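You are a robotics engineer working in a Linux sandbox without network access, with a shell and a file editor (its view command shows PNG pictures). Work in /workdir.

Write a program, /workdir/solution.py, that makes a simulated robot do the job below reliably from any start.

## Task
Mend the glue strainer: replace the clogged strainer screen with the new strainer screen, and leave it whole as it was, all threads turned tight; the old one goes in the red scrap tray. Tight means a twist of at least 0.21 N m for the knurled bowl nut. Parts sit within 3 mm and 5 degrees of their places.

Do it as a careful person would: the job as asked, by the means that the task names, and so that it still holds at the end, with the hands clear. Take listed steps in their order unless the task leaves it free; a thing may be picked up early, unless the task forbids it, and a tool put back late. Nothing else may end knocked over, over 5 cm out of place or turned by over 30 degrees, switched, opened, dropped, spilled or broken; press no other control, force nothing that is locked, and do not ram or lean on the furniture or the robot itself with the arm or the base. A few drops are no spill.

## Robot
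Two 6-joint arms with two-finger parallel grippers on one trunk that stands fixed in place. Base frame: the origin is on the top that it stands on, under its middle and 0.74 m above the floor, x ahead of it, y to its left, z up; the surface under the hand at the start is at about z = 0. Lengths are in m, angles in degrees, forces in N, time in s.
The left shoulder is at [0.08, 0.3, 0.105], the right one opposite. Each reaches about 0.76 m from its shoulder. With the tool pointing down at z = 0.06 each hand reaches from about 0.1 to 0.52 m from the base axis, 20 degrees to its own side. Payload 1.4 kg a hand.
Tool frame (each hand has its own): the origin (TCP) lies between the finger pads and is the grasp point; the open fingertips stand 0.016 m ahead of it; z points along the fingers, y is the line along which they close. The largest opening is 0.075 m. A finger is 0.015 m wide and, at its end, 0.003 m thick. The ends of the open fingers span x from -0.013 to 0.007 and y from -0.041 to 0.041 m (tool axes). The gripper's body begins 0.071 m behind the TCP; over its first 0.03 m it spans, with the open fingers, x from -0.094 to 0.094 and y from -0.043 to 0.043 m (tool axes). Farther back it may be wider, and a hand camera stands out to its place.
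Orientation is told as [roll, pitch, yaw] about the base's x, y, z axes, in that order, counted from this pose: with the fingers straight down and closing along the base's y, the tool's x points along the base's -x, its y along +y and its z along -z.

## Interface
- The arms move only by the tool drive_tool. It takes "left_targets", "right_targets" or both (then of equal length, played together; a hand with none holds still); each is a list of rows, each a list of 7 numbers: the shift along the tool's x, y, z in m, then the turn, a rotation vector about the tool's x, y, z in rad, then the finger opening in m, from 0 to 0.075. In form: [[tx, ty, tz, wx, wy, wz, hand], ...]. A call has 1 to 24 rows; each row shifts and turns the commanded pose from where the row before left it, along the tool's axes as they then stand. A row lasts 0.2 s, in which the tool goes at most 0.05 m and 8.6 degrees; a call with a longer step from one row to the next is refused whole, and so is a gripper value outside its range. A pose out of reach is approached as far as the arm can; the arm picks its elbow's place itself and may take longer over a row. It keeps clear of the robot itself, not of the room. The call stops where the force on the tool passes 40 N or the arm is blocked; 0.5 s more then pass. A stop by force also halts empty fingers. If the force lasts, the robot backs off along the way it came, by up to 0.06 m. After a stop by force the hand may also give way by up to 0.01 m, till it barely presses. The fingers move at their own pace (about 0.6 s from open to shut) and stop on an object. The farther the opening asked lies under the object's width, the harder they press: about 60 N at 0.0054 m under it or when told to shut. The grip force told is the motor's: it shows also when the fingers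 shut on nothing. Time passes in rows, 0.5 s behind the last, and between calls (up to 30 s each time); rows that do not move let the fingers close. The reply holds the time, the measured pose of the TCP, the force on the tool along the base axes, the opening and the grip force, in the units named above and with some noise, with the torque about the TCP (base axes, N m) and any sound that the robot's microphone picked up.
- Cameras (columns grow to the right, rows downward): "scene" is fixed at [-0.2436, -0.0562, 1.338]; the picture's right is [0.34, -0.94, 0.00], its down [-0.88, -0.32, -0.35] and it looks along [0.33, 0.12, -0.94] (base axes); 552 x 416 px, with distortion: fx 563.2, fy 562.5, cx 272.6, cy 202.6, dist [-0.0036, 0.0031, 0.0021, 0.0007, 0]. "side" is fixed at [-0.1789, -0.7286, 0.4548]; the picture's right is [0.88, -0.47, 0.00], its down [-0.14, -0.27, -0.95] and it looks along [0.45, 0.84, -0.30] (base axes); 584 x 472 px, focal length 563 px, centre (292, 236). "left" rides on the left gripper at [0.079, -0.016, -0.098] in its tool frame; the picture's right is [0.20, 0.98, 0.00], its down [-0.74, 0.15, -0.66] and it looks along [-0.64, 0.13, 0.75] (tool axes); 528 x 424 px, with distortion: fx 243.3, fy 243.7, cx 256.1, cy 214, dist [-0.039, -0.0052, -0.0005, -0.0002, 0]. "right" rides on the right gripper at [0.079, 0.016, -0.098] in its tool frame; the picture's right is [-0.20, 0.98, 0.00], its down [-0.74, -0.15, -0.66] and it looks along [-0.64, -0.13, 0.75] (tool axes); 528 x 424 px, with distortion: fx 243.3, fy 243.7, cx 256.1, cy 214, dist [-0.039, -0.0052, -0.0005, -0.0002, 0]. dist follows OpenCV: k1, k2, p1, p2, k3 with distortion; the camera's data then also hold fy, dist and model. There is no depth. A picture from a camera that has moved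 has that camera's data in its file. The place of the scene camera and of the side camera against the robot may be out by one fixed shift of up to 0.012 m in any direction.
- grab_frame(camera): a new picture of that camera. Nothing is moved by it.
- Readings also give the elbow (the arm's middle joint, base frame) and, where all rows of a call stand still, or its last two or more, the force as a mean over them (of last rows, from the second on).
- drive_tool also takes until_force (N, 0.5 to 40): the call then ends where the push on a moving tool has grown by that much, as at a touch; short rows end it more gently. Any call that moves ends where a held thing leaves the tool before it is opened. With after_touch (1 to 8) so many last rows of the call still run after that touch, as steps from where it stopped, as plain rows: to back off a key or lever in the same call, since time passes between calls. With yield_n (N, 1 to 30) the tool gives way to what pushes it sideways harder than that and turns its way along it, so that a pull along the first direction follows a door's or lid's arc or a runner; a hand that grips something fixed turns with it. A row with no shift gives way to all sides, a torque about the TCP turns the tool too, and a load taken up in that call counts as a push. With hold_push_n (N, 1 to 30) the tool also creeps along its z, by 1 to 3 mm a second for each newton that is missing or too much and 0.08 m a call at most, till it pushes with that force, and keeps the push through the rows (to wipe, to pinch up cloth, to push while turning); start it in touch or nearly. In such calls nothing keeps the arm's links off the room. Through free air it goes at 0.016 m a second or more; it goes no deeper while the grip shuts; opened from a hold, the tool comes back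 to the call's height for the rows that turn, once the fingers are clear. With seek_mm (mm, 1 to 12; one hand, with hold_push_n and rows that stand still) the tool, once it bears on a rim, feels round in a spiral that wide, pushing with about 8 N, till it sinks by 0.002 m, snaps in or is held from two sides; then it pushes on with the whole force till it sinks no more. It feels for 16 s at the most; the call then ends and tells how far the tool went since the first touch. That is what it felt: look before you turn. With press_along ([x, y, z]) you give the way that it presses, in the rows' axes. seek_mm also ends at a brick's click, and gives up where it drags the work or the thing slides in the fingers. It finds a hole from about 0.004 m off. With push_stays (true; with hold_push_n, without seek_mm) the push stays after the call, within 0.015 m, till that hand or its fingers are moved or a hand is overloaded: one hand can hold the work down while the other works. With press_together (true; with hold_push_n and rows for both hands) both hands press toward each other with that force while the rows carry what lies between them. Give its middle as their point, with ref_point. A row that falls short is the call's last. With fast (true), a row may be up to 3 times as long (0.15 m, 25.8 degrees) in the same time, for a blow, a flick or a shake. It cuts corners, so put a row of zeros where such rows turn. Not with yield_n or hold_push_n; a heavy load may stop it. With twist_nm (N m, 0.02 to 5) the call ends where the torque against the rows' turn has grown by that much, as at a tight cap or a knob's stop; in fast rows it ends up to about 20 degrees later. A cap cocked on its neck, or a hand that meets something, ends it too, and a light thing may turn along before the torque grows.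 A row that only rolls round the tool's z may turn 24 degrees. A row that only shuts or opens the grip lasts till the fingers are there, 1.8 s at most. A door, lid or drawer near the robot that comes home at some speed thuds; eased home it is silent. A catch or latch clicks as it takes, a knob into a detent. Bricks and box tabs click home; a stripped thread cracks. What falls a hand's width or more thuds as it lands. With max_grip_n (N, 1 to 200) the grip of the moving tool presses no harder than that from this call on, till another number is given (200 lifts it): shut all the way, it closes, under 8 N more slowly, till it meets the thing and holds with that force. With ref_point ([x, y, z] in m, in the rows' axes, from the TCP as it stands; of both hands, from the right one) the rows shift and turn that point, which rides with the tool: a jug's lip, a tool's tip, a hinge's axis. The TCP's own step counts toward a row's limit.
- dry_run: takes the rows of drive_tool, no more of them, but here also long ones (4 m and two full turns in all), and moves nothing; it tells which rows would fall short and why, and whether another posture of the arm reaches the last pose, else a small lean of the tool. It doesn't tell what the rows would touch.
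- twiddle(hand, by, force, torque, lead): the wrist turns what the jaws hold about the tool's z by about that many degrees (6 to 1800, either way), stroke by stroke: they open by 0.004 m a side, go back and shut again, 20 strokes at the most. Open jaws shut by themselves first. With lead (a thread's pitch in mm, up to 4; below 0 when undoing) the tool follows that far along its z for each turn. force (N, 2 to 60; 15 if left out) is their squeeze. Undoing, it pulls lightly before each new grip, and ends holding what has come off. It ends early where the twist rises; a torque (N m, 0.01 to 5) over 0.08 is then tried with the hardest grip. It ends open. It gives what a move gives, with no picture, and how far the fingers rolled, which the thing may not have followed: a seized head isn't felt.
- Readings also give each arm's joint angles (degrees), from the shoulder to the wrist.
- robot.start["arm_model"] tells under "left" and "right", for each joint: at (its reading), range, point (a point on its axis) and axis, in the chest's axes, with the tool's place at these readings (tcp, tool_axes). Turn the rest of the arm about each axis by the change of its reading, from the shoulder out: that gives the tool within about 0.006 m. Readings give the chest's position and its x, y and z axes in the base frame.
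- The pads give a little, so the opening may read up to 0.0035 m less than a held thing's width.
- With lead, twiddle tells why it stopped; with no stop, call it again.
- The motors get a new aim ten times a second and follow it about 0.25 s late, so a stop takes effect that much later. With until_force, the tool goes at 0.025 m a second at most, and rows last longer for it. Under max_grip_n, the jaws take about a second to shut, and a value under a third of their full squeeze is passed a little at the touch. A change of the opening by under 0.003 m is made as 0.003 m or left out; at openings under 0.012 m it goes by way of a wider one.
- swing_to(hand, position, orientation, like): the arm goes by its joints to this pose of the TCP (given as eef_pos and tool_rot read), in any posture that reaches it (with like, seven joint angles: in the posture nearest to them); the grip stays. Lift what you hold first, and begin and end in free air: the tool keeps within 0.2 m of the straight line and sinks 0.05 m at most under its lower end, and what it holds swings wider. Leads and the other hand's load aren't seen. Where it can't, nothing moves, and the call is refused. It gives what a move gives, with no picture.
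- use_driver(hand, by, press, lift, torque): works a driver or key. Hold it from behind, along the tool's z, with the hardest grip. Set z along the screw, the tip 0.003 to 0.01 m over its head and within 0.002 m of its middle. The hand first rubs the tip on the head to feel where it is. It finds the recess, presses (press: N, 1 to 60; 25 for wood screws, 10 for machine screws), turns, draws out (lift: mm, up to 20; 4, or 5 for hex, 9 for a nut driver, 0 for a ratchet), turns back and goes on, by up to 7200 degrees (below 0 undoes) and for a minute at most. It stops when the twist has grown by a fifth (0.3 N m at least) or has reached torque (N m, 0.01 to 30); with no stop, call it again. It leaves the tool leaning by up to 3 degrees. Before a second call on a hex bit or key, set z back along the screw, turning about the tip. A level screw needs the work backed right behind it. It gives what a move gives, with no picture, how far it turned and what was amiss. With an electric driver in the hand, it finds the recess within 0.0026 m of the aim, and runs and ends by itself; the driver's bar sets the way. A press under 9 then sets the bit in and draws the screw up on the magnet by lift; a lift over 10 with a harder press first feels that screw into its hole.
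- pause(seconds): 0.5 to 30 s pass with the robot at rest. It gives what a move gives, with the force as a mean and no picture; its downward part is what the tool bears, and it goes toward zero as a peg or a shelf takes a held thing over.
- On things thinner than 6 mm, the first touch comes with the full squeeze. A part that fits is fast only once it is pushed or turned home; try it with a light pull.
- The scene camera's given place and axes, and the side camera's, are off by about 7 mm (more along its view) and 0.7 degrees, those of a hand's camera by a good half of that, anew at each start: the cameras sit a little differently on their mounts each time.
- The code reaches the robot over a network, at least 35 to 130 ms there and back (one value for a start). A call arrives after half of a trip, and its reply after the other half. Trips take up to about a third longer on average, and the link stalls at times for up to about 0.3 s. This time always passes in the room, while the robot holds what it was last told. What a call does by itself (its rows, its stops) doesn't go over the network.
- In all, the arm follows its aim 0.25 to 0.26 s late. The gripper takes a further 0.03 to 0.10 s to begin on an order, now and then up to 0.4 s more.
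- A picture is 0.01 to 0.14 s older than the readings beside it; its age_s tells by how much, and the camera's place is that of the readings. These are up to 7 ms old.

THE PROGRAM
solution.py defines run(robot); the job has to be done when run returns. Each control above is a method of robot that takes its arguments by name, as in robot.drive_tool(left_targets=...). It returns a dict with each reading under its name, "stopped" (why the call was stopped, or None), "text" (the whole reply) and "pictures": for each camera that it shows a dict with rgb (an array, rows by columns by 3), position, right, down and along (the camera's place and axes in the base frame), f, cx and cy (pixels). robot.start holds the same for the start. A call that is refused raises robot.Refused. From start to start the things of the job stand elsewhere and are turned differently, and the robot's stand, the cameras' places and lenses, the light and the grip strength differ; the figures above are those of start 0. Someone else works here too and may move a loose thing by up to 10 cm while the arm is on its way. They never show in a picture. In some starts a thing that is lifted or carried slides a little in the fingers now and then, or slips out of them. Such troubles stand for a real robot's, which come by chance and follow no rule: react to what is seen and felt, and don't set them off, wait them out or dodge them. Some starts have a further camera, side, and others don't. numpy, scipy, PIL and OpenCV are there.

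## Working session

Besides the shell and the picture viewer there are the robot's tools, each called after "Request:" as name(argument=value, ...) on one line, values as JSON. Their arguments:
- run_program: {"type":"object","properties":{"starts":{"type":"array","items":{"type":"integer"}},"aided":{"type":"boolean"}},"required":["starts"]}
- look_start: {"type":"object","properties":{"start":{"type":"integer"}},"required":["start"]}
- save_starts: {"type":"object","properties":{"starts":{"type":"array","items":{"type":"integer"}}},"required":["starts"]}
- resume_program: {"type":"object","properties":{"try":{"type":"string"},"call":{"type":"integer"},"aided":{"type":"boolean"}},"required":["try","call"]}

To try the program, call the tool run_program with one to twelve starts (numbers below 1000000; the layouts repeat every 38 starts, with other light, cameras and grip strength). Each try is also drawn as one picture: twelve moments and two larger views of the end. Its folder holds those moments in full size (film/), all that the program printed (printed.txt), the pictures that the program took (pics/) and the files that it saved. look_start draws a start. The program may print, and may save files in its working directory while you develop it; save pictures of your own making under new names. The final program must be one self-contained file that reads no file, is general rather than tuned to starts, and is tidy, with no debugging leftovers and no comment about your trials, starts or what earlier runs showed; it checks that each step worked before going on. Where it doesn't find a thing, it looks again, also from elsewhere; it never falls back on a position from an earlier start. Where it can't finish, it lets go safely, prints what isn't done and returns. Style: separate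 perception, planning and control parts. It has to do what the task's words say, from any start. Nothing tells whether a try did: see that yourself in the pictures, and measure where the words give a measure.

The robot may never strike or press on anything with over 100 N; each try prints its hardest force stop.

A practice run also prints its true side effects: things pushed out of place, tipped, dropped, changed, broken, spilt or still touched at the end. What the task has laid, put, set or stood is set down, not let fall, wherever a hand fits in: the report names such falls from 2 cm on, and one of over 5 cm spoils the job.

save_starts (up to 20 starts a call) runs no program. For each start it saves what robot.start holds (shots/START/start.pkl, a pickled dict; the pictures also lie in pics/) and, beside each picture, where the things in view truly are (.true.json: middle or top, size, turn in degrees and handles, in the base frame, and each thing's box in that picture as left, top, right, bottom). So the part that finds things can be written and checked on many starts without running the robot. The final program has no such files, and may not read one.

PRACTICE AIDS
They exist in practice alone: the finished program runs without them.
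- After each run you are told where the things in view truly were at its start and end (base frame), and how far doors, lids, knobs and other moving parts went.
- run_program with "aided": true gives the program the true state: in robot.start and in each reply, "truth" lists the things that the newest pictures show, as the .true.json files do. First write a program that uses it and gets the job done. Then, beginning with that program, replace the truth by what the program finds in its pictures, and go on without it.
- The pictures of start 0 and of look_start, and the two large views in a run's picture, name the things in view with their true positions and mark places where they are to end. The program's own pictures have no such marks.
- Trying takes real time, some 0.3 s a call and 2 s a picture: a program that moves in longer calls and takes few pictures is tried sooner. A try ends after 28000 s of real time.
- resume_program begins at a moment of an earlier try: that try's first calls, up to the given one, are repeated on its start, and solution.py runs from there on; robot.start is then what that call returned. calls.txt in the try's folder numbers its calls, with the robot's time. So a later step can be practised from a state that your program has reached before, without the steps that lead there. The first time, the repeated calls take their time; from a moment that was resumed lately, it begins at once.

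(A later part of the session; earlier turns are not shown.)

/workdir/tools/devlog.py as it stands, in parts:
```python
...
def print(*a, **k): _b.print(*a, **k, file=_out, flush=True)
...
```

Request:
run_program(starts=[214,215,216,217,218,219,220,221,222,223,224,225], aided=false)

```text
start 214: the program ran to its end; ended at 701 s after 365 calls; force stops 0; side effects: none; picture: runs/064_start214/film.png
truly, at the start (base frame, m): new strainer screen middle [0.116, -0.011, 0.031], turned -160.0 degrees; blue screen retainer middle [0.17, 0.1, 0.11], turned -90.0 degrees; clear strainer bowl middle [0.17, 0.1, 0.083], turned -90.0 degrees; red sealing collar middle [0.17, 0.1, 0.128], turned -90.0 degrees; knurled bowl nut middle [0.17, 0.1, 0.142], turned -90.0 degrees; clogged strainer screen middle [0.17, 0.1, 0.073], turned -90.0 degrees; red scrap tray inside top [0.2, -0.21, 0.004], turned -90.0 degrees; leaflet middle [0.451, 0.068, 0.133], turned -105.0 degrees; red scrap tray middle [0.2, -0.21, 0.015], turned -90.0 degrees; ink cartridge middle [0.77, -0.05, 0.098], turned -90.0 degrees
truly, at the end (base frame, m): new strainer screen middle [0.169, 0.1, 0.073], turned -178.0 degrees; blue screen retainer middle [0.169, 0.1, 0.11], turned -89.0 degrees; clear strainer bowl middle [0.17, 0.099, 0.083], turned -135.0 degrees; red sealing collar middle [0.17, 0.099, 0.129], turned -91.0 degrees; knurled bowl nut middle [0.17, 0.1, 0.142], turned 11.0 degrees; clogged strainer screen middle [0.2, -0.215, 0.035], turned -103.0 degrees; red scrap tray inside top [0.2, -0.21, 0.004], turned -90.0 degrees; red scrap tray middle [0.2, -0.21, 0.015], turned -90.0 degrees
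Setback: the new screen has been moved.
Done: the strainer has its new screen and is tight; the old screen is in the tray.

start 215: the program ran to its end; ended at 823 s after 427 calls; force stops 0; side effects: none; picture: runs/064_start215/film.png
truly, at the start (base frame, m): new strainer screen middle [0.235, 0.096, 0.031], turned 87.0 degrees; blue screen retainer middle [0.17, 0.15, 0.11], turned -90.0 degrees; clear strainer bowl middle [0.17, 0.15, 0.083], turned -90.0 degrees; red sealing collar middle [0.17, 0.15, 0.128], turned -90.0 degrees; knurled bowl nut middle [0.17, 0.15, 0.142], turned -90.0 degrees; clogged strainer screen middle [0.17, 0.15, 0.073], turned -90.0 degrees; red scrap tray inside top [0.191, -0.04, 0.004], turned -104.0 degrees; leaflet middle [0.425, 0.089, 0.133], turned -78.0 degrees; red scrap tray middle [0.191, -0.04, 0.015], turned -104.0 degrees
truly, at the end (base frame, m): new strainer screen middle [0.17, 0.15, 0.073], turned 69.0 degrees; blue screen retainer middle [0.17, 0.15, 0.11], turned -80.0 degrees; clear strainer bowl middle [0.17, 0.15, 0.083], turned -90.0 degrees; red sealing collar middle [0.17, 0.15, 0.129], turned -130.0 degrees; knurled bowl nut middle [0.17, 0.15, 0.142], turned 46.0 degrees; clogged strainer screen middle [0.194, -0.042, 0.035], turned -106.0 degrees; red scrap tray inside top [0.191, -0.04, 0.004], turned -104.0 degrees
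Setback: the collar is not where it was.
Done: the strainer has its new screen and is tight; the old screen is in the tray.

start 216: the program ran to its end; ended at 746 s after 375 calls; force stops 0; side effects: none; picture: runs/064_start216/film.png
truly, at the start (base frame, m): new strainer screen middle [0.151, 0.132, 0.031], turned -47.0 degrees; blue screen retainer middle [0.17, 0.05, 0.11], turned -90.0 degrees; clear strainer bowl middle [0.17, 0.05, 0.083], turned -90.0 degrees; red sealing collar middle [0.17, 0.05, 0.128], turned -90.0 degrees; knurled bowl nut middle [0.17, 0.05, 0.142], turned -90.0 degrees; clogged strainer screen middle [0.17, 0.05, 0.073], turned -90.0 degrees; red scrap tray inside top [0.197, -0.127, 0.004], turned 57.0 degrees; leaflet middle [0.462, -0.08, 0.133], turned -78.0 degrees; red scrap tray middle [0.197, -0.127, 0.015], turned 57.0 degrees; ink cartridge middle [0.77, -0.05, 0.098], turned -90.0 degrees
truly, at the end (base frame, m): new strainer screen middle [0.17, 0.05, 0.073], turned -92.0 degrees; blue screen retainer middle [0.17, 0.051, 0.11], turned -113.0 degrees; clear strainer bowl middle [0.169, 0.05, 0.083], turned -129.0 degrees; red sealing collar middle [0.17, 0.05, 0.129], turned -69.0 degrees; knurled bowl nut middle [0.17, 0.05, 0.142], turned -54.0 degrees; clogged strainer screen middle [0.198, -0.131, 0.035], turned -86.0 degrees; red scrap tray inside top [0.197, -0.127, 0.004], turned 57.0 degrees; red scrap tray middle [0.197, -0.127, 0.015], turned 57.0 degrees
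Setback: the retainer has been moved.
Done: the strainer has its new screen and is tight; the old screen is in the tray.

start 217: the program ran to its end; ended at 719 s after 357 calls; force stops 0; side effects: none; picture: runs/064_start217/film.png
truly, at the start (base frame, m): new strainer screen middle [0.004, -0.119, 0.031], turned -18.0 degrees; blue screen retainer middle [0.17, -0.05, 0.11], turned -90.0 degrees; clear strainer bowl middle [0.17, -0.05, 0.083], turned -90.0 degrees; red sealing collar middle [0.17, -0.05, 0.128], turned -90.0 degrees; knurled bowl nut middle [0.17, -0.05, 0.142], turned -90.0 degrees; clogged strainer screen middle [0.17, -0.05, 0.073], turned -90.0 degrees; red scrap tray inside top [0.2, -0.36, 0.004], turned -90.0 degrees; red scrap tray middle [0.2, -0.36, 0.015], turned -90.0 degrees; leaflet middle [0.454, 0.013, 0.133], turned -82.0 degrees; ink cartridge middle [0.77, -0.2, 0.098], turned -90.0 degrees; ink cartridge middle [0.77, -0.15, 0.098], turned -90.0 degrees
truly, at the end (base frame, m): new strainer screen middle [0.17, -0.05, 0.073], turned -125.0 degrees; blue screen retainer middle [0.17, -0.05, 0.11], turned -89.0 degrees; clear strainer bowl middle [0.171, -0.05, 0.083], turned -89.0 degrees; red sealing collar middle [0.17, -0.05, 0.129], turned -70.0 degrees; knurled bowl nut middle [0.17, -0.05, 0.142], turned 11.0 degrees; clogged strainer screen middle [0.199, -0.363, 0.035], turned 153.0 degrees; red scrap tray inside top [0.2, -0.36, 0.004], turned -90.0 degrees; red scrap tray middle [0.2, -0.36, 0.015], turned -90.0 degrees
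Done: the strainer has its new screen and is tight; the old screen is in the tray.

start 218: the program ran to its end; ended at 695 s after 355 calls; force stops 0; side effects: none; picture: runs/064_start218/film.png
truly, at the start (base frame, m): new strainer screen middle [0.188, 0.149, 0.031], turned 156.0 degrees; blue screen retainer middle [0.17, 0.05, 0.11], turned -90.0 degrees; clear strainer bowl middle [0.17, 0.05, 0.083], turned -90.0 degrees; red sealing collar middle [0.17, 0.05, 0.128], turned -90.0 degrees; knurled bowl nut middle [0.17, 0.05, 0.142], turned -90.0 degrees; clogged strainer screen middle [0.17, 0.05, 0.073], turned -90.0 degrees; red scrap tray inside top [0.178, -0.116, 0.004], turned -44.0 degrees; leaflet middle [0.477, -0.044, 0.133], turned -85.0 degrees; red scrap tray middle [0.178, -0.116, 0.015], turned -44.0 degrees; ink cartridge middle [0.77, -0.1, 0.098], turned -90.0 degrees; ink cartridge middle [0.77, -0.05, 0.098], turned -90.0 degrees
truly, at the end (base frame, m): new strainer screen middle [0.17, 0.05, 0.073], turned -161.0 degrees; blue screen retainer middle [0.17, 0.05, 0.11], turned -79.0 degrees; clear strainer bowl middle [0.171, 0.049, 0.083], turned -91.0 degrees; red sealing collar middle [0.17, 0.05, 0.129], turned -90.0 degrees; knurled bowl nut middle [0.17, 0.05, 0.142], turned -6.0 degrees; clogged strainer screen middle [0.177, -0.119, 0.035], turned -129.0 degrees; red scrap tray middle [0.178, -0.116, 0.015], turned -44.0 degrees
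Done: the strainer has its new screen and is tight; the old screen is in the tray.

start 219: the program ran to its end; ended at 820 s after 412 calls; force stops 0; side effects: none; picture: runs/064_start219/film.png
truly, at the start (base frame, m): new strainer screen middle [0.06, -0.129, 0.031], turned 119.0 degrees; blue screen retainer middle [0.17, 0.05, 0.11], turned -90.0 degrees; clear strainer bowl middle [0.17, 0.05, 0.083], turned -90.0 degrees; red sealing collar middle [0.17, 0.05, 0.128], turned -90.0 degrees; knurled bowl nut middle [0.17, 0.05, 0.142], turned -90.0 degrees; clogged strainer screen middle [0.17, 0.05, 0.073], turned -90.0 degrees; red scrap tray inside top [0.197, -0.123, 0.004], turned 54.0 degrees; leaflet middle [0.456, 0.104, 0.133], turned -90.0 degrees; red scrap tray middle [0.197, -0.123, 0.015], turned 54.0 degrees; ink cartridge middle [0.77, -0.1, 0.098], turned -90.0 degrees; ink cartridge middle [0.77, -0.05, 0.098], turned -90.0 degrees
truly, at the end (base frame, m): new strainer screen middle [0.17, 0.049, 0.073], turned 166.0 degrees; blue screen retainer middle [0.171, 0.05, 0.11], turned -88.0 degrees; clear strainer bowl middle [0.17, 0.05, 0.083], turned -116.0 degrees; red sealing collar middle [0.17, 0.05, 0.129], turned -100.0 degrees; knurled bowl nut middle [0.17, 0.05, 0.142], turned 26.0 degrees; clogged strainer screen middle [0.197, -0.128, 0.035], turned -86.0 degrees; red scrap tray inside top [0.197, -0.123, 0.004], turned 54.0 degrees; red scrap tray middle [0.197, -0.123, 0.015], turned 54.0 degrees
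Setback: the thread does not take the nut.
Done: the strainer has its new screen and is tight; the old screen is in the tray.

start 220: the program ran to its end; ended at 716 s after 383 calls; force stops 0; side effects: none; picture: runs/064_start220/film.png
truly, at the start (base frame, m): new strainer screen middle [0.168, 0.033, 0.031], turned 148.0 degrees; blue screen retainer middle [0.17, 0.15, 0.11], turned -90.0 degrees; clear strainer bowl middle [0.17, 0.15, 0.083], turned -90.0 degrees; red sealing collar middle [0.17, 0.15, 0.128], turned -90.0 degrees; knurled bowl nut middle [0.17, 0.15, 0.142], turned -90.0 degrees; clogged strainer screen middle [0.17, 0.15, 0.073], turned -90.0 degrees; red scrap tray inside top [0.2, -0.16, 0.004], turned -90.0 degrees; leaflet middle [0.453, 0.099, 0.133], turned -77.0 degrees; red scrap tray middle [0.2, -0.16, 0.015], turned -90.0 degrees
truly, at the end (base frame, m): new strainer screen middle [0.17, 0.15, 0.073], turned -170.0 degrees; blue screen retainer middle [0.17, 0.15, 0.11], turned -112.0 degrees; clear strainer bowl middle [0.17, 0.15, 0.083], turned -130.0 degrees; red sealing collar middle [0.169, 0.15, 0.129], turned -89.0 degrees; knurled bowl nut middle [0.17, 0.15, 0.142], turned -68.0 degrees; clogged strainer screen middle [0.2, -0.161, 0.035], turned -111.0 degrees; red scrap tray inside top [0.2, -0.16, 0.004], turned -90.0 degrees; red scrap tray middle [0.2, -0.16, 0.015], turned -90.0 degrees
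Done: the strainer has its new screen and is tight; the old screen is in the tray.

start 221: the program ran to its end; ended at 796 s after 413 calls; force stops 0; side effects: none; picture: runs/064_start221/film.png
truly, at the start (base frame, m): new strainer screen middle [0.031, -0.112, 0.031], turned 20.0 degrees; blue screen retainer middle [0.17, 0.15, 0.11], turned -90.0 degrees; clear strainer bowl middle [0.17, 0.15, 0.083], turned -90.0 degrees; red sealing collar middle [0.17, 0.15, 0.128], turned -90.0 degrees; knurled bowl nut middle [0.17, 0.15, 0.142], turned -90.0 degrees; clogged strainer screen middle [0.17, 0.15, 0.073], turned -90.0 degrees; red scrap tray inside top [0.171, -0.075, 0.004], turned -86.0 degrees; leaflet middle [0.368, 0.17, 0.133], turned -95.0 degrees; red scrap tray middle [0.171, -0.075, 0.015], turned -86.0 degrees
truly, at the end (base frame, m): new strainer screen middle [0.17, 0.15, 0.073], turned 119.0 degrees; blue screen retainer middle [0.17, 0.15, 0.11], turned -93.0 degrees; clear strainer bowl middle [0.17, 0.15, 0.083], turned -164.0 degrees; red sealing collar middle [0.17, 0.15, 0.129], turned -90.0 degrees; knurled bowl nut middle [0.17, 0.15, 0.142], turned -17.0 degrees; clogged strainer screen middle [0.172, -0.079, 0.035], turned -121.0 degrees; red scrap tray inside top [0.171, -0.075, 0.004], turned -86.0 degrees; leaflet middle [0.368, 0.17, 0.133], turned -95.0 degrees
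Setback: the bowl has been moved.
Done: the strainer has its new screen and is tight; the old screen is in the tray.

start 222: the program ran to its end; ended at 788 s after 423 calls; force stops 0; side effects: none; picture: runs/064_start222/film.png
truly, at the start (base frame, m): new strainer screen middle [0.218, 0.177, 0.031], turned -31.0 degrees; blue screen retainer middle [0.17, 0.1, 0.11], turned -90.0 degrees; clear strainer bowl middle [0.17, 0.1, 0.083], turned -90.0 degrees; red sealing collar middle [0.17, 0.1, 0.128], turned -90.0 degrees; knurled bowl nut middle [0.17, 0.1, 0.142], turned -90.0 degrees; clogged strainer screen middle [0.17, 0.1, 0.073], turned -90.0 degrees; red scrap tray inside top [0.2, -0.21, 0.004], turned -90.0 degrees; red scrap tray middle [0.2, -0.21, 0.015], turned -90.0 degrees; leaflet middle [0.446, -0.003, 0.133], turned -103.0 degrees; ink cartridge middle [0.77, -0.05, 0.098], turned -90.0 degrees
truly, at the end (base frame, m): new strainer screen middle [0.17, 0.1, 0.073], turned -106.0 degrees; blue screen retainer middle [0.171, 0.1, 0.11], turned -120.0 degrees; clear strainer bowl middle [0.17, 0.1, 0.083], turned -98.0 degrees; red sealing collar middle [0.17, 0.1, 0.128], turned -89.0 degrees; knurled bowl nut middle [0.17, 0.1, 0.142], turned -11.0 degrees; clogged strainer screen middle [0.202, -0.216, 0.035], turned -115.0 degrees; red scrap tray inside top [0.2, -0.21, 0.004], turned -90.0 degrees; red scrap tray middle [0.2, -0.21, 0.015], turned -90.0 degrees
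Done: the strainer has its new screen and is tight; the old screen is in the tray.

start 223: the program ran to its end; ended at 801 s after 409 calls; force stops 0; side effects: none; picture: runs/064_start223/film.png
truly, at the start (base frame, m): new strainer screen middle [0.18, 0.018, 0.031], turned -72.0 degrees; blue screen retainer middle [0.17, 0.15, 0.11], turned -90.0 degrees; clear strainer bowl middle [0.17, 0.15, 0.083], turned -90.0 degrees; red sealing collar middle [0.17, 0.15, 0.128], turned -90.0 degrees; knurled bowl nut middle [0.17, 0.15, 0.142], turned -90.0 degrees; clogged strainer screen middle [0.17, 0.15, 0.073], turned -90.0 degrees; red scrap tray inside top [0.2, -0.16, 0.004], turned -90.0 degrees; leaflet middle [0.42, 0.179, 0.133], turned -96.0 degrees; red scrap tray middle [0.2, -0.16, 0.015], turned -90.0 degrees
truly, at the end (base frame, m): new strainer screen middle [0.17, 0.15, 0.073], turned -33.0 degrees; blue screen retainer middle [0.17, 0.15, 0.11], turned -77.0 degrees; clear strainer bowl middle [0.17, 0.15, 0.083], turned -84.0 degrees; red sealing collar middle [0.17, 0.15, 0.129], turned -88.0 degrees; knurled bowl nut middle [0.17, 0.15, 0.142], turned 59.0 degrees; clogged strainer screen middle [0.197, -0.16, 0.035], turned -95.0 degrees; red scrap tray inside top [0.2, -0.16, 0.004], turned -90.0 degrees; red scrap tray middle [0.2, -0.16, 0.015], turned -90.0 degrees; leaflet middle [0.42, 0.179, 0.133], turned -96.0 degrees
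Setback: the new screen is not where it was.
Done: the strainer has its new screen and is tight; the old screen is in the tray.

start 224: the program ran to its end; ended at 867 s after 476 calls; force stops 0; side effects: none; picture: runs/064_start224/film.png
truly, at the start (base frame, m): new strainer screen middle [0.189, 0.047, 0.031], turned -144.0 degrees; blue screen retainer middle [0.17, -0.05, 0.11], turned -90.0 degrees; clear strainer bowl middle [0.17, -0.05, 0.083], turned -90.0 degrees; red sealing collar middle [0.17, -0.05, 0.128], turned -90.0 degrees; knurled bowl nut middle [0.17, -0.05, 0.142], turned -90.0 degrees; clogged strainer screen middle [0.17, -0.05, 0.073], turned -90.0 degrees; red scrap tray inside top [0.2, -0.36, 0.004], turned -90.0 degrees; red scrap tray middle [0.2, -0.36, 0.015], turned -90.0 degrees; leaflet middle [0.463, -0.12, 0.133], turned -82.0 degrees
truly, at the end (base frame, m): new strainer screen middle [0.17, -0.051, 0.073], turned -125.0 degrees; blue screen retainer middle [0.17, -0.051, 0.11], turned -88.0 degrees; clear strainer bowl middle [0.17, -0.05, 0.083], turned -84.0 degrees; red sealing collar middle [0.17, -0.05, 0.128], turned -69.0 degrees; knurled bowl nut middle [0.17, -0.05, 0.142], turned -18.0 degrees; clogged strainer screen middle [0.188, -0.359, 0.035], turned 138.0 degrees; red scrap tray inside top [0.2, -0.36, 0.004], turned -90.0 degrees; red scrap tray middle [0.2, -0.36, 0.015], turned -90.0 degrees
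Done: the strainer has its new screen and is tight; the old screen is in the tray.

start 225: the program ran to its end; ended at 774 s after 420 calls; force stops 0; side effects: none; picture: runs/064_start225/film.png
truly, at the start (base frame, m): new strainer screen middle [0.209, 0.092, 0.031], turned 23.0 degrees; blue screen retainer middle [0.12, 0.1, 0.11], turned -90.0 degrees; clear strainer bowl middle [0.12, 0.1, 0.083], turned -90.0 degrees; red sealing collar middle [0.12, 0.1, 0.128], turned -90.0 degrees; knurled bowl nut middle [0.12, 0.1, 0.142], turned -90.0 degrees; clogged strainer screen middle [0.12, 0.1, 0.073], turned -90.0 degrees; red scrap tray inside top [0.135, -0.094, 0.004], turned 178.0 degrees; leaflet middle [0.408, 0.05, 0.133], turned -84.0 degrees; red scrap tray middle [0.135, -0.094, 0.015], turned 178.0 degrees; ink cartridge middle [0.72, -0.05, 0.098], turned -90.0 degrees; ink cartridge middle [0.72, 0.0, 0.098], turned -90.0 degrees
truly, at the end (base frame, m): new strainer screen middle [0.12, 0.1, 0.073], turned 17.0 degrees; blue screen retainer middle [0.12, 0.099, 0.11], turned -94.0 degrees; clear strainer bowl middle [0.12, 0.1, 0.083], turned -83.0 degrees; red sealing collar middle [0.12, 0.1, 0.128], turned -91.0 degrees; knurled bowl nut middle [0.12, 0.1, 0.142], turned 5.0 degrees; clogged strainer screen middle [0.134, -0.101, 0.035], turned -127.0 degrees; red scrap tray inside top [0.135, -0.094, 0.004], turned 178.0 degrees; red scrap tray middle [0.135, -0.094, 0.015], turned 178.0 degrees
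Done: the strainer has its new screen and is tight; the old screen is in the tray.
```

```bash
cd /workdir && cmp solution.py old/final_d.py && echo same; for s in 214 215 216 217 218 219 220 221 222 223 224 225; do echo "== $s"; cat runs/064_start$s/printed.txt | head -10; done; ls runs/064_start215; cat /tmp/pc.py; cat /tmp/m3.py
```

```text
same
== 214
Setback: the new screen has been moved.
Done: the strainer has its new screen and is tight; the old screen is in the tray.
== 215
Setback: the collar is not where it was.
Done: the strainer has its new screen and is tight; the old screen is in the tray.
== 216
Setback: the retainer has been moved.
Done: the strainer has its new screen and is tight; the old screen is in the tray.
== 217
Done: the strainer has its new screen and is tight; the old screen is in the tray.
== 218
Done: the strainer has its new screen and is tight; the old screen is in the tray.
== 219
Setback: the thread does not take the nut.
Done: the strainer has its new screen and is tight; the old screen is in the tray.
== 220
Done: the strainer has its new screen and is tight; the old screen is in the tray.
== 221
Setback: the bowl has been moved.
Done: the strainer has its new screen and is tight; the old screen is in the tray.
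== 222
Done: the strainer has its new screen and is tight; the old screen is in the tray.
== 223
Setback: the new screen is not where it was.
Done: the strainer has its new screen and is tight; the old screen is in the tray.
== 224
Done: the strainer has its new screen and is tight; the old screen is in the tray.
== 225
Done: the strainer has its new screen and is tight; the old screen is in the tray.
calls.txt
film
film.png
pics
printed.txt
solution.py
import glob,os,sys
d=sys.argv[1]; lo=int(sys.argv[2])
pics=[os.path.basename(p) for p in sorted(glob.glob(f'/workdir/runs/{d}/pics/*.png'))]
pics=[p for p in pics if not p.startswith('000')]
g=[c for c in (l.split() for l in open(f'/workdir/runs/{d}/calls.txt')) if c[3]=='grab_frame']
print(' '.join(f'{p[:5]}@{c[0]}' for p,c in zip(pics,g) if int(c[0])>=lo))
import sys,glob,cv2,numpy as np,json
d=sys.argv[1]; ims=[]
for n in sys.argv[2:]:
    f=glob.glob(f'/workdir/runs/{d}/pics/{int(n):03d}_*.png')[0]
    im=cv2.resize(cv2.imread(f),(330,265)); cv2.putText(im,n,(5,20),0,0.7,(0,255,255),2); ims.append(im)
while len(ims)%4: ims.append(0*ims[0])
cv2.imwrite('/workdir/view/m.png',np.vstack([np.hstack(ims[i:i+4]) for i in range(0,len(ims),4)]))
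```

View /workdir/runs/064_start219/film.png

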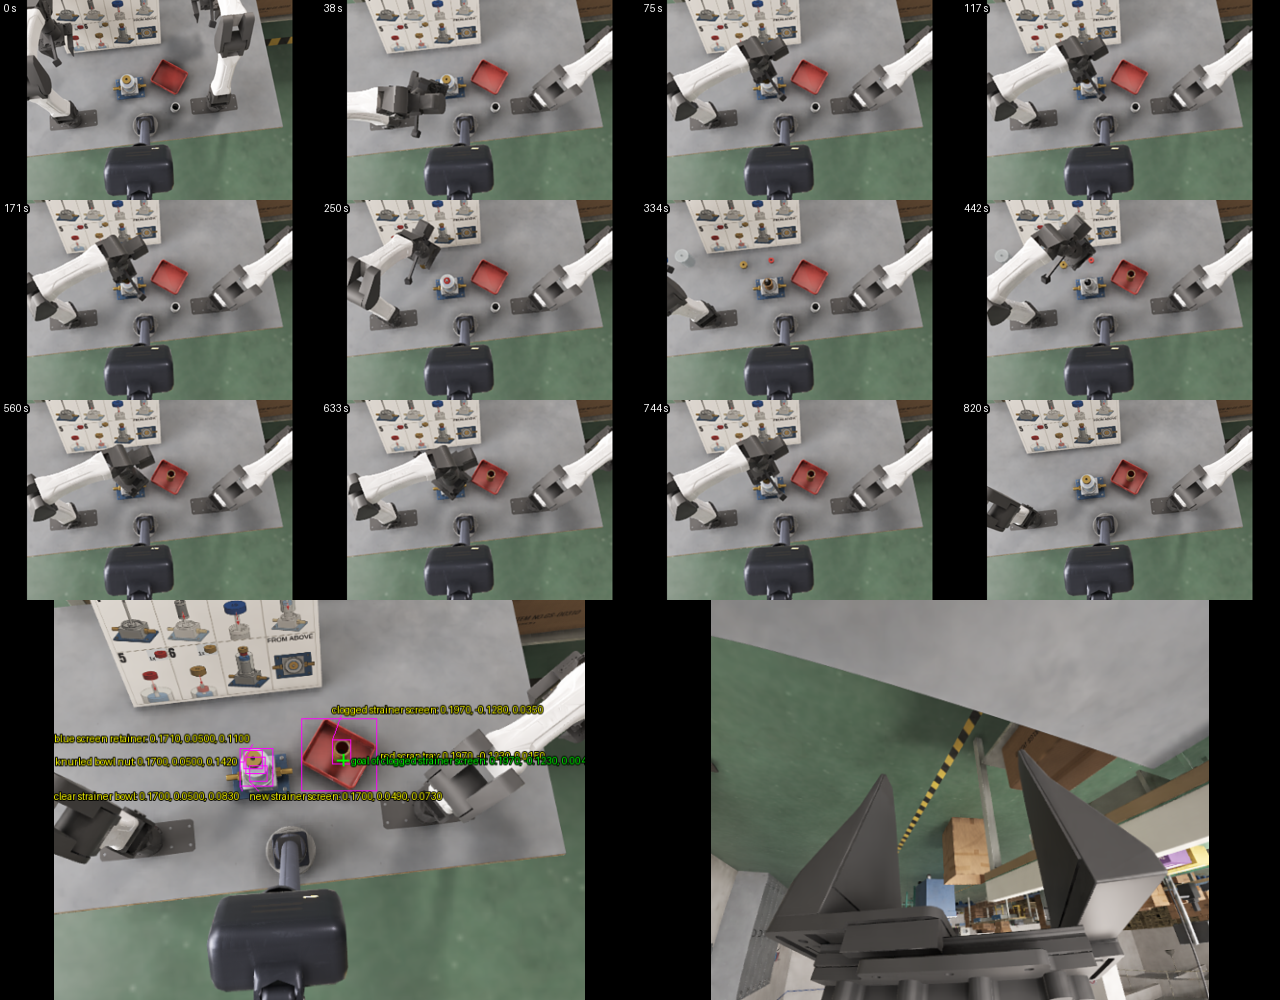

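```bash
cd /workdir && grep -n -E "is not where it was|has been moved|does not take|slipped" solution.py; echo; sed -n '/def screw_on/,/^    def [a-z_]*(self.*):$/p' solution.py | head -5; grep -n "    def " solution.py | sed -n '/2[0-9][0-9][0-9]:/p' | tail -50; tail -60 runs/064_start219/calls.txt | cut -c1-170
```

```text
1855:        self.dropped = set()        # parts that have slipped out and not been taken up since
2015:            raise Trouble(f"the {arm.load.name} has slipped out of the fingers")
2237:                raise Trouble(f"the {part.name} is not where it was")
2239:                raise Trouble(f"the {part.name} has been moved")
2284:                raise Trouble("the tray is not where it was")
2445:            raise Trouble("the thread does not take the nut")

2031:    def look_for(self, thing, frame, tried=()):
2046:    def pose_on_stud(self, part):
2056:    def find(self, thing, start):
2077:    def confirm(self, thing):
2091:    def recover(self, part):
2106:    def goal_place(self, part, goal):
2111:    def work_space(self, arm, part, on_stud, opening=None, give=0.0):
2115:    def heading_at(self, arm, part, in_hand, goal):
2124:    def grips(self, part, play, give):
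2138:    def merit(self, grip, goal):
2153:    def choose_grip(self, part, goal):
2163:    def check_stack(self):
2175:    def take(self, part, goal):
2188:    def shut_on(self, arm, part, frame):
2198:    def take_off(self, grip):
2203:        def upright(height):
2225:    def pick_up(self, grip):
2230:        def grasp(height=0.0):
2233:        def check_place(within):
2259:    def let_go(self, arm):
2263:    def lower(self, arm, place, heading):
2265:        def holding(height):
2275:    def set_down(self, arm, place, heading, in_tray=False):
2301:    def put_aside(self, arm, goal=ASIDE):
2319:    def over_stud(self, arm, heading, height, aside=(0, 0)):
2323:    def load_height(self, arm):
2326:    def take_aim(self, arm):
2332:    def thread_on(self, arm, heading, rest):
2355:    def put_on_stud(self, arm, heading):
2370:    def nut_height(self):
2373:    def stroke(self, arm, in_hand, start, end, press=0.0, **options):
2381:    def hand_heading(self, arm, near):
2384:    def regrip(self, arm, in_hand, start, end):
2395:    def lifts(self, arm, in_hand, heading):
2404:    def strokes(self, arm, in_hand, middle):
2410:    def reach_nut(self, grip):
2415:    def unscrew(self, grip):
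2434:    def start_thread(self, arm, heading):
2447:    def is_tight(self, arm):
2451:    def tighten(self):
2475:    def level(self, part):
2479:    def next_part(self):
2492:    def goal_of(self, part):
2498:    def put(self, arm, goal):
2511:    def advance(self):
2529:    def come_clear(self):
2541:    def undone(self):
2548:    def work(self):
2566:    def leave(self):
2576:    def run(self):
353 653.3 s drive_tool
354 654.3 s drive_tool
355 659.8 s drive_tool
356 660.8 s drive_tool
357 661.9 s drive_tool
358 663.4 s drive_tool
359 668.9 s drive_tool
360 670.0 s drive_tool
361 675.5 s drive_tool
362 676.6 s drive_tool
363 677.7 s drive_tool
364 683.1 s drive_tool
365 684.2 s drive_tool
366 689.6 s drive_tool
367 691.2 s drive_tool
368 696.6 s drive_tool
369 697.7 s drive_tool
370 703.1 s drive_tool
371 704.2 s drive_tool
372 709.6 s drive_tool
373 710.7 s drive_tool
374 716.2 s drive_tool
375 717.2 s drive_tool
376 718.8 s drive_tool
377 724.2 s drive_tool
378 725.2 s drive_tool
379 730.7 s drive_tool
380 732.3 s drive_tool
381 737.7 s drive_tool
382 738.8 s drive_tool
383 744.2 s drive_tool
384 745.3 s drive_tool
385 746.3 s drive_tool
386 751.8 s drive_tool
387 752.8 s drive_tool
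388 758.3 s drive_tool
389 759.3 s drive_tool
390 760.4 s drive_tool
391 765.8 s drive_tool
392 766.8 s drive_tool
393 772.3 s drive_tool
394 773.4 s drive_tool
395 778.8 s drive_tool
396 779.9 s drive_tool
397 785.3 s drive_tool
398 786.9 s drive_tool
399 792.4 s drive_tool
400 793.4 s drive_tool
401 798.9 s drive_tool
402 800.1 s drive_tool
403 804.2 s drive_tool
404 805.5 s drive_tool
405 806.7 s drive_tool
406 808.0 s drive_tool
407 809.0 s drive_tool
408 811.1 s drive_tool
409 816.9 s drive_tool
410 818.3 s drive_tool
411 818.5 s grab_frame
412 819.8 s drive_tool
```

```bash
cd /workdir && sed -n 2300,2587p solution.py
```

```text
    def put_aside(self, arm, goal=ASIDE):
        """Let the load wait on the top, on its way to a goal; nearer to standing if it is not and the grip allows."""
        part, target = arm.load, self.goal_place(arm.load, goal)
        tilts = dict.fromkeys([part.tilt, *put_tilts(part, arm.in_hand, np.arange(0, 20, 4) * DEG)])
        for tilt in sorted(tilts, key=lambda tilt: abs(resting_tilt(tilt))):
            held, in_hand = part.tilted(tilt), retilted(part, arm.in_hand, tilt)
            space = self.space(arm, opening_for(part), load=part_spheres(held, in_hand))
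            found = parking_place(space, self.scene.bare_places(), held, in_hand, target,
                                  self.nearest_arm(target).chain.base)
            if found is not None:
                unsure = self.puts_tried > MOST_PUTS or (part.one_way and tilt != part.tilt)
                part.tilt, arm.in_hand = tilt, in_hand
                self.set_down(arm, *found)
                if unsure:
                    self.scene.doubt(part)
                return
        raise Trouble(f"there is no place for the {part.name}")

    def over_stud(self, arm, heading, height, aside=(0, 0)):
        """The tool pose that holds the load on the stud's axis with its underside at a height."""
        return tool_for(self.stud() + [*aside, height], heading, arm.in_hand)

    def load_height(self, arm):
        return place_of(arm.load_frame())[2]

    def take_aim(self, arm):
        """Look at the load and the stud."""
        self.look(arm, at_stud=True)
        if not is_firm(arm.load, arm.in_hand):
            raise Trouble(f"the {arm.load.name} has slid in the fingers")

    def thread_on(self, arm, heading, rest):
        """Bring the load over the stud and down to the height `rest`, or at least past its entry."""
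        part = arm.load
        self.come_over(arm, self.over_stud(arm, heading, hover_height(True)))
        self.take_aim(arm)
        arm.settle(self.over_stud(arm, heading, hover_height(True)), 1.5 * MM)
        for along, across in TRIAL_SHIFTS:
            aside = (turn(heading * UP) @ [along, across, 0])[:2]
            if part.entry < STUD_TOP:
                arm.slide(self.over_stud(arm, heading, part.entry + 12 * MM), 0.008)
                self.take_aim(arm)
            for height in (8, 5.5, 3):
                arm.close_in(self.over_stud(arm, heading, part.entry + height * MM, aside))
                if height == 8:
                    self.take_aim(arm)
            if self.load_height(arm) > part.entry + 8 * MM:
                raise Trouble(f"the {part.name} meets something too early")
            arm.close_in(self.over_stud(arm, heading, max(part.entry - 9 * MM, rest - PRESS), aside), 0.003)
            if self.load_height(arm) < max(part.entry - 5 * MM, rest + 2 * MM):
                return
            arm.slide(self.over_stud(arm, heading, part.entry + 12 * MM))
        raise Trouble(f"the {part.name} does not go onto the stud")

    def put_on_stud(self, arm, heading):
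        part = arm.load
        if part is self.nut:
            self.start_thread(arm, heading)
        else:
            self.thread_on(arm, heading, part.seat)
            arm.slide(self.over_stud(arm, heading, part.seat - PRESS), 0.005)
            self.look(arm)
            if self.load_height(arm) > part.seat + 3 * MM:
                raise Trouble(f"the {part.name} does not go down to its seat")
        self.let_go(arm)
        self.scene.stack.append(part)

    # ---- the nut

    def nut_height(self):
        return self.nut.seat + THREAD_PITCH * np.clip(self.turns_out, 0, THREAD_TURNS)

    def stroke(self, arm, in_hand, start, end, press=0.0, **options):
        """Turn the hand round the stud from one heading to another, along the thread if it holds the nut."""
        u = np.linspace(0, 1, int(abs(end - start) / (7.8 * DEG)) + 2)[1:]
        before = self.nut_height()
        self.turns_out += (end - start) / (2 * np.pi) * (arm.load is not None)
        heights = before + (self.nut_height() - before) * u - press
        return arm.sweep(tool_for(self.stud() + np.outer(heights, UP), start + (end - start) * u, in_hand), **options)

    def hand_heading(self, arm, near):
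        return near + wrap(yaw_of(arm.tool()) + np.pi - near)

    def regrip(self, arm, in_hand, start, end):
        """Open, turn the hand back and shut it on the nut again."""
        arm.set_jaws(opening_for(self.nut))
        arm.load = None
        hindrance = self.stroke(arm, in_hand, start, end)
        if hindrance:
            raise Trouble(f"the hand was held up: {hindrance}")
        place = self.stud() + self.nut_height() * UP
        arm.settle(tool_for(place, end, in_hand), 1.5 * MM, 2)
        self.shut_on(arm, self.nut, pose(place))

    def lifts(self, arm, in_hand, heading):
        """Whether the nut follows a light pull."""
        before, place = self.load_height(arm), self.stud() + self.nut_height() * UP
        arm.slide(tool_for(place + 9 * MM * UP, heading, in_hand), 0.004)
        if self.load_height(arm) - before > 4 * MM:
            return True
        arm.slide(tool_for(place, heading, in_hand))
        return False

    def strokes(self, arm, in_hand, middle):
        first, last = stroke_headings(self.work_space(arm, self.nut, True), self.stud(), self.nut, in_hand, middle)
        if last - first < 40 * DEG:
            raise Trouble("there is no room to turn the nut")
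        return first, last

    def reach_nut(self, grip):
        grip.arm.slide(tool_for(self.stud() + self.nut_height() * UP, grip.heading, grip.in_hand))
        self.look(grip.arm, at_stud=True)
        return self.strokes(grip.arm, grip.in_hand, grip.heading)

    def unscrew(self, grip):
        arm, in_hand, heading = grip.arm, grip.in_hand, grip.heading
        first, last = self.reach_nut(grip)
        if self.turns_out > THREAD_TURNS - 0.5:
            self.regrip(arm, in_hand, heading, heading)
            if self.lifts(arm, in_hand, heading):
                return
        while self.turns_out < 2 * THREAD_TURNS:
            self.regrip(arm, in_hand, heading, first)
            heading = first
            for end in [grip.heading, last] if self.turns_out > THREAD_TURNS - 0.5 else [last]:
                hindrance = self.stroke(arm, in_hand, heading, end)
                if hindrance:
                    raise Trouble(f"the nut does not turn: {hindrance}")
                heading = end
                if end == grip.heading and self.lifts(arm, in_hand, heading):
                    return
        raise Trouble("the nut does not come off")

    def start_thread(self, arm, heading):
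        """Set the nut on the stud and turn it till the thread holds it."""
        self.turns_out = THREAD_TURNS
        first, _ = self.strokes(arm, arm.in_hand, heading)
        self.thread_on(arm, heading, self.nut_height())
        end = max(first + 10 * DEG, heading - 70 * DEG)
        self.stroke(arm, arm.in_hand, heading, end, 4 * MM, twist_nm=TWIST_STOP)
        if self.lifts(arm, arm.in_hand, self.hand_heading(arm, end)):
            self.back_out(arm)
            self.put_aside(arm, STUD_SEAT)
            self.scene.doubt(self.nut)
            raise Trouble("the thread does not take the nut")

    def is_tight(self, arm):
        """Whether the nut stands the twist that it has to."""
        return any(arm.twist(-1.5 * DEG) > TWIST_PROOF for _ in range(8))

    def tighten(self):
        grip = self.choose_grip(self.nut, ASIDE)
        arm, in_hand, heading = grip.arm, grip.in_hand, grip.heading
        self.calibrate(arm)
        arm.set_jaws(grip.opening)
        self.come_over(arm, tool_for(self.stud() + (hover_height(True) + 0.012) * UP, heading, in_hand))
        self.look(arm, at_stud=True)
        first, last = self.reach_nut(grip)
        while self.turns_out > -THREAD_TURNS:
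            self.regrip(arm, in_hand, heading, last)
            hindrance = self.stroke(arm, in_hand, last, first, 3 * MM, twist_nm=TWIST_STOP)
            if hindrance and self.is_tight(arm):
                self.let_go(arm)
                if self.turns_out > THREAD_TURNS / 3:
                    self.scene.unseated[self.nut] = raised(self.scene.frames[STRAINER], self.nut_height())
                    raise Trouble("the nut has jammed above its seat")
                self.tight = True
                return
            heading = self.hand_heading(arm, (first + last) / 2)
            self.turns_out += (heading - first) / (2 * np.pi)
        raise Trouble("the nut does not come tight")

    # ---- the order of the work

    def level(self, part):
        """How many parts belong below it on the stud."""
        return 0 if part is self.old_screen else self.wanted.index(part)

    def next_part(self):
        """The part that has to be dealt with next, or None if all are where they belong."""
        scene, old = self.scene, self.old_screen
        if self.at_work.load is not None:
            return self.at_work.load
        if scene.fallen:
            return next(iter(scene.fallen))
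        if scene.unseated or scene.stack != self.wanted[:len(scene.stack)]:
            return scene.stack[-1]
        if (not scene.in_tray(old) or old in self.dropped) and self.goal_of(old) is SCRAP:
            return old
        return next((part for part in self.wanted if part not in scene.stack), None)

    def goal_of(self, part):
        if part is self.old_screen:
            return ASIDE if any(map(self.scene.in_tray, self.wanted)) else SCRAP
        below = [other for other in self.scene.stack if other is not part]
        return STUD_SEAT if below == self.wanted[:self.level(part)] else ASIDE

    def put(self, arm, goal):
        """Put the load at its goal, or where it can be taken with a better grip. Returns whether it got there."""
        part, self.puts_tried = arm.load, self.puts_tried + 1
        heading, room = (None, -1) if goal is ASIDE else self.heading_at(arm, part, arm.in_hand, goal)
        if room < ENOUGH or (goal is STUD_SEAT and (self.puts_tried > MOST_PUTS or not is_firm(part, arm.in_hand))):
            self.put_aside(arm, goal)
            return goal is ASIDE
        if goal is SCRAP:
            self.set_down(arm, self.goal_place(part, SCRAP), heading, in_tray=True)
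        else:
            self.put_on_stud(arm, heading)
        return True

    def advance(self):
        """Do the next stage of the work."""
        part, scene = self.next_part(), self.scene
        if part is None:
            self.tighten()
            self.leave()
            if self.old_screen not in self.watch():
                scene.doubt(self.old_screen)
        elif part is self.at_work.load:
            if self.put(self.at_work, self.goal_of(part)):
                self.setbacks, self.grips_tried = 0, []
        elif not scene.knows(part):
            self.recover(part)
        elif not self.stack_is_sure:
            self.check_stack()
        else:
            self.take(part, self.goal_of(part))

    def come_clear(self):
        """Bring the hand up from among the things, open unless it carries a part."""
        arm = self.at_work
        if arm.load is not None and arm.load not in self.scene.stack and not arm.holds(arm.load):
            self.scene.lose(arm.load)
            self.dropped.add(arm.load)
            arm.load = None
        if arm.load in self.scene.stack or (arm.load is None and arm.jaws == 0):
            arm.set_jaws(max(arm.opening() + 0.015, 0.05))
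            arm.load = None
        self.back_out(arm)

    def undone(self):
        """What is left of the job."""
        left = [] if self.scene.in_tray(self.old_screen) else ["the clogged screen is not in the scrap tray"]
        left += [f"the {part.name} is not in its place" for part in self.wanted
                 if part not in self.scene.stack or part in self.scene.unseated]
        return left + ([] if self.tight else ["the nut has not been tightened"])

    def work(self):
        self.survey()
        for _ in range(MOST_STAGES):
            if not self.undone():
                return
            try:
                self.advance()
            except Trouble as trouble:
                print(f"Setback: {trouble}.")
                self.setbacks, self.stack_is_sure = self.setbacks + 1, False
                if self.setbacks > MOST_SETBACKS // 2:
                    self.dropped.clear()
                if self.setbacks > MOST_SETBACKS:
                    raise
            with suppress(Trouble):
                self.come_clear()
        raise Trouble("the work does not get on")

    def leave(self):
        """Put down what is held, and take the hands away."""
        arm = self.at_work
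        for _ in range(MOST_PUTS + 2 if arm else 0):
            with suppress(Trouble):
                self.come_clear()
                if arm.load is not None:
                    self.put(arm, ASIDE)
                return self.rest(arm)

    def run(self):
        try:
            self.work()
            print("Done: the strainer has its new screen and is tight; the old screen is in the tray.")
        except Trouble as trouble:
            print(f"Stopped: {trouble}. Not done:", "; ".join(self.undone()))
        finally:
            self.leave()


def run(robot):
    Job(robot).run()
```

View /workdir/runs/064_start215/film.png

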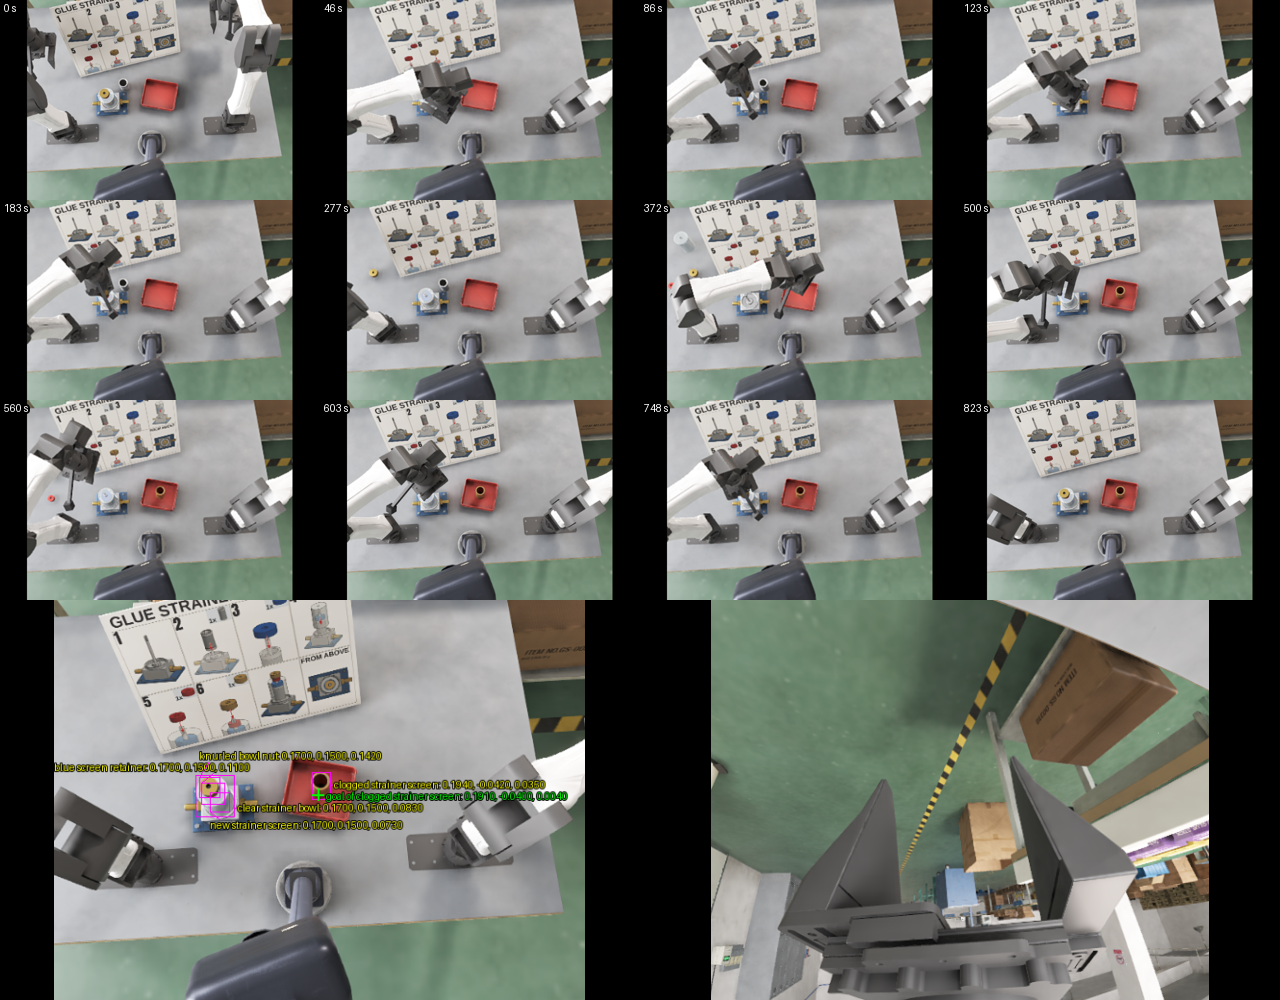

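View /workdir/runs/064_start223/film.png

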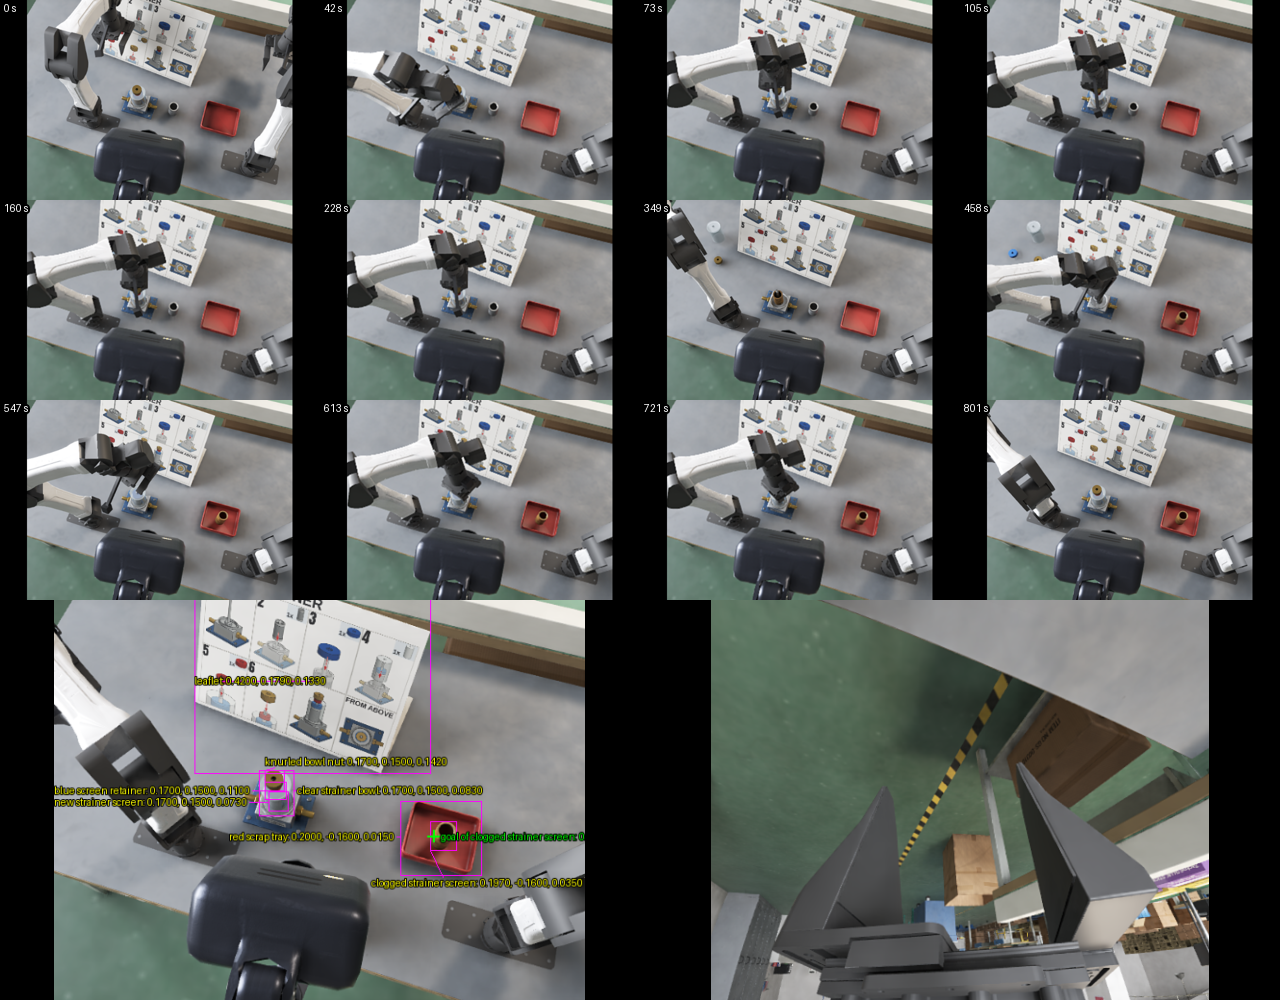

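```bash
cd /workdir && n=0; for d in runs/052_* runs/053_* runs/054_* runs/064_*; do cmp -s $d/solution.py solution.py || echo "DIFFERENT $d"; n=$((n+1)); if [ $(wc -l < $d/printed.txt) -gt 1 ] || ! grep -q '^Done' $d/printed.txt; then echo "$(basename $d): $(sed 's/Done: .*/DONE/; s/Setback: //' $d/printed.txt | tr '\n' ' ' | cut -c1-330)"; fi; done; echo "$n tries; done: $(cat runs/05[234]_*/printed.txt runs/064_*/printed.txt | grep -c '^Done')"; python -c "import ast;ast.parse(open('solution.py').read());print('parses')"
```

```text
052_start185: the new screen has been moved. DONE 
053_start189: the new screen has been moved. DONE 
053_start190: there is no room to take the new screen. there is no room to take the new screen. DONE 
053_start191: the new screen is not where it was. DONE 
053_start201: the left arm was held up: stopped in row 10 (left hand): the held thing left the tool; the commanded pose is now the measured one. the left arm was held up: stopped in row 8 (left hand): the held thing left the tool; the commanded pose is now the measured one. the nut is nowhere to be seen. the nut is nowhere to be seen. the nut
054_start203: the retainer has been moved. DONE 
054_start208: the left arm was held up: stopped in row 2 (left hand): the held thing left the tool; the commanded pose is now the measured one. the left arm was held up: stopped in row 22 (left hand): the held thing left the tool; the commanded pose is now the measured one. the bowl is nowhere to be seen. the bowl is nowhere to be seen. the b
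054_start209: the left arm was held up: stopped in row 6 (left hand): the held thing left the tool; the commanded pose is now the measured one. DONE 
054_start210: the right arm was held up: stopped in row 12 (right hand): the held thing left the tool; the commanded pose is now the measured one. the right arm was held up: stopped in row 6 (right hand): the held thing left the tool; the commanded pose is now the measured one. DONE 
054_start212: the left arm was held up: stopped in row 16 (left hand): the held thing left the tool; the commanded pose is now the measured one. DONE 
064_start214: the new screen has been moved. DONE 
064_start215: the collar is not where it was. DONE 
064_start216: the retainer has been moved. DONE 
064_start219: the thread does not take the nut. DONE 
064_start221: the bowl has been moved. DONE 
064_start223: the new screen is not where it was. DONE 
40 tries; done: 38
parses
```

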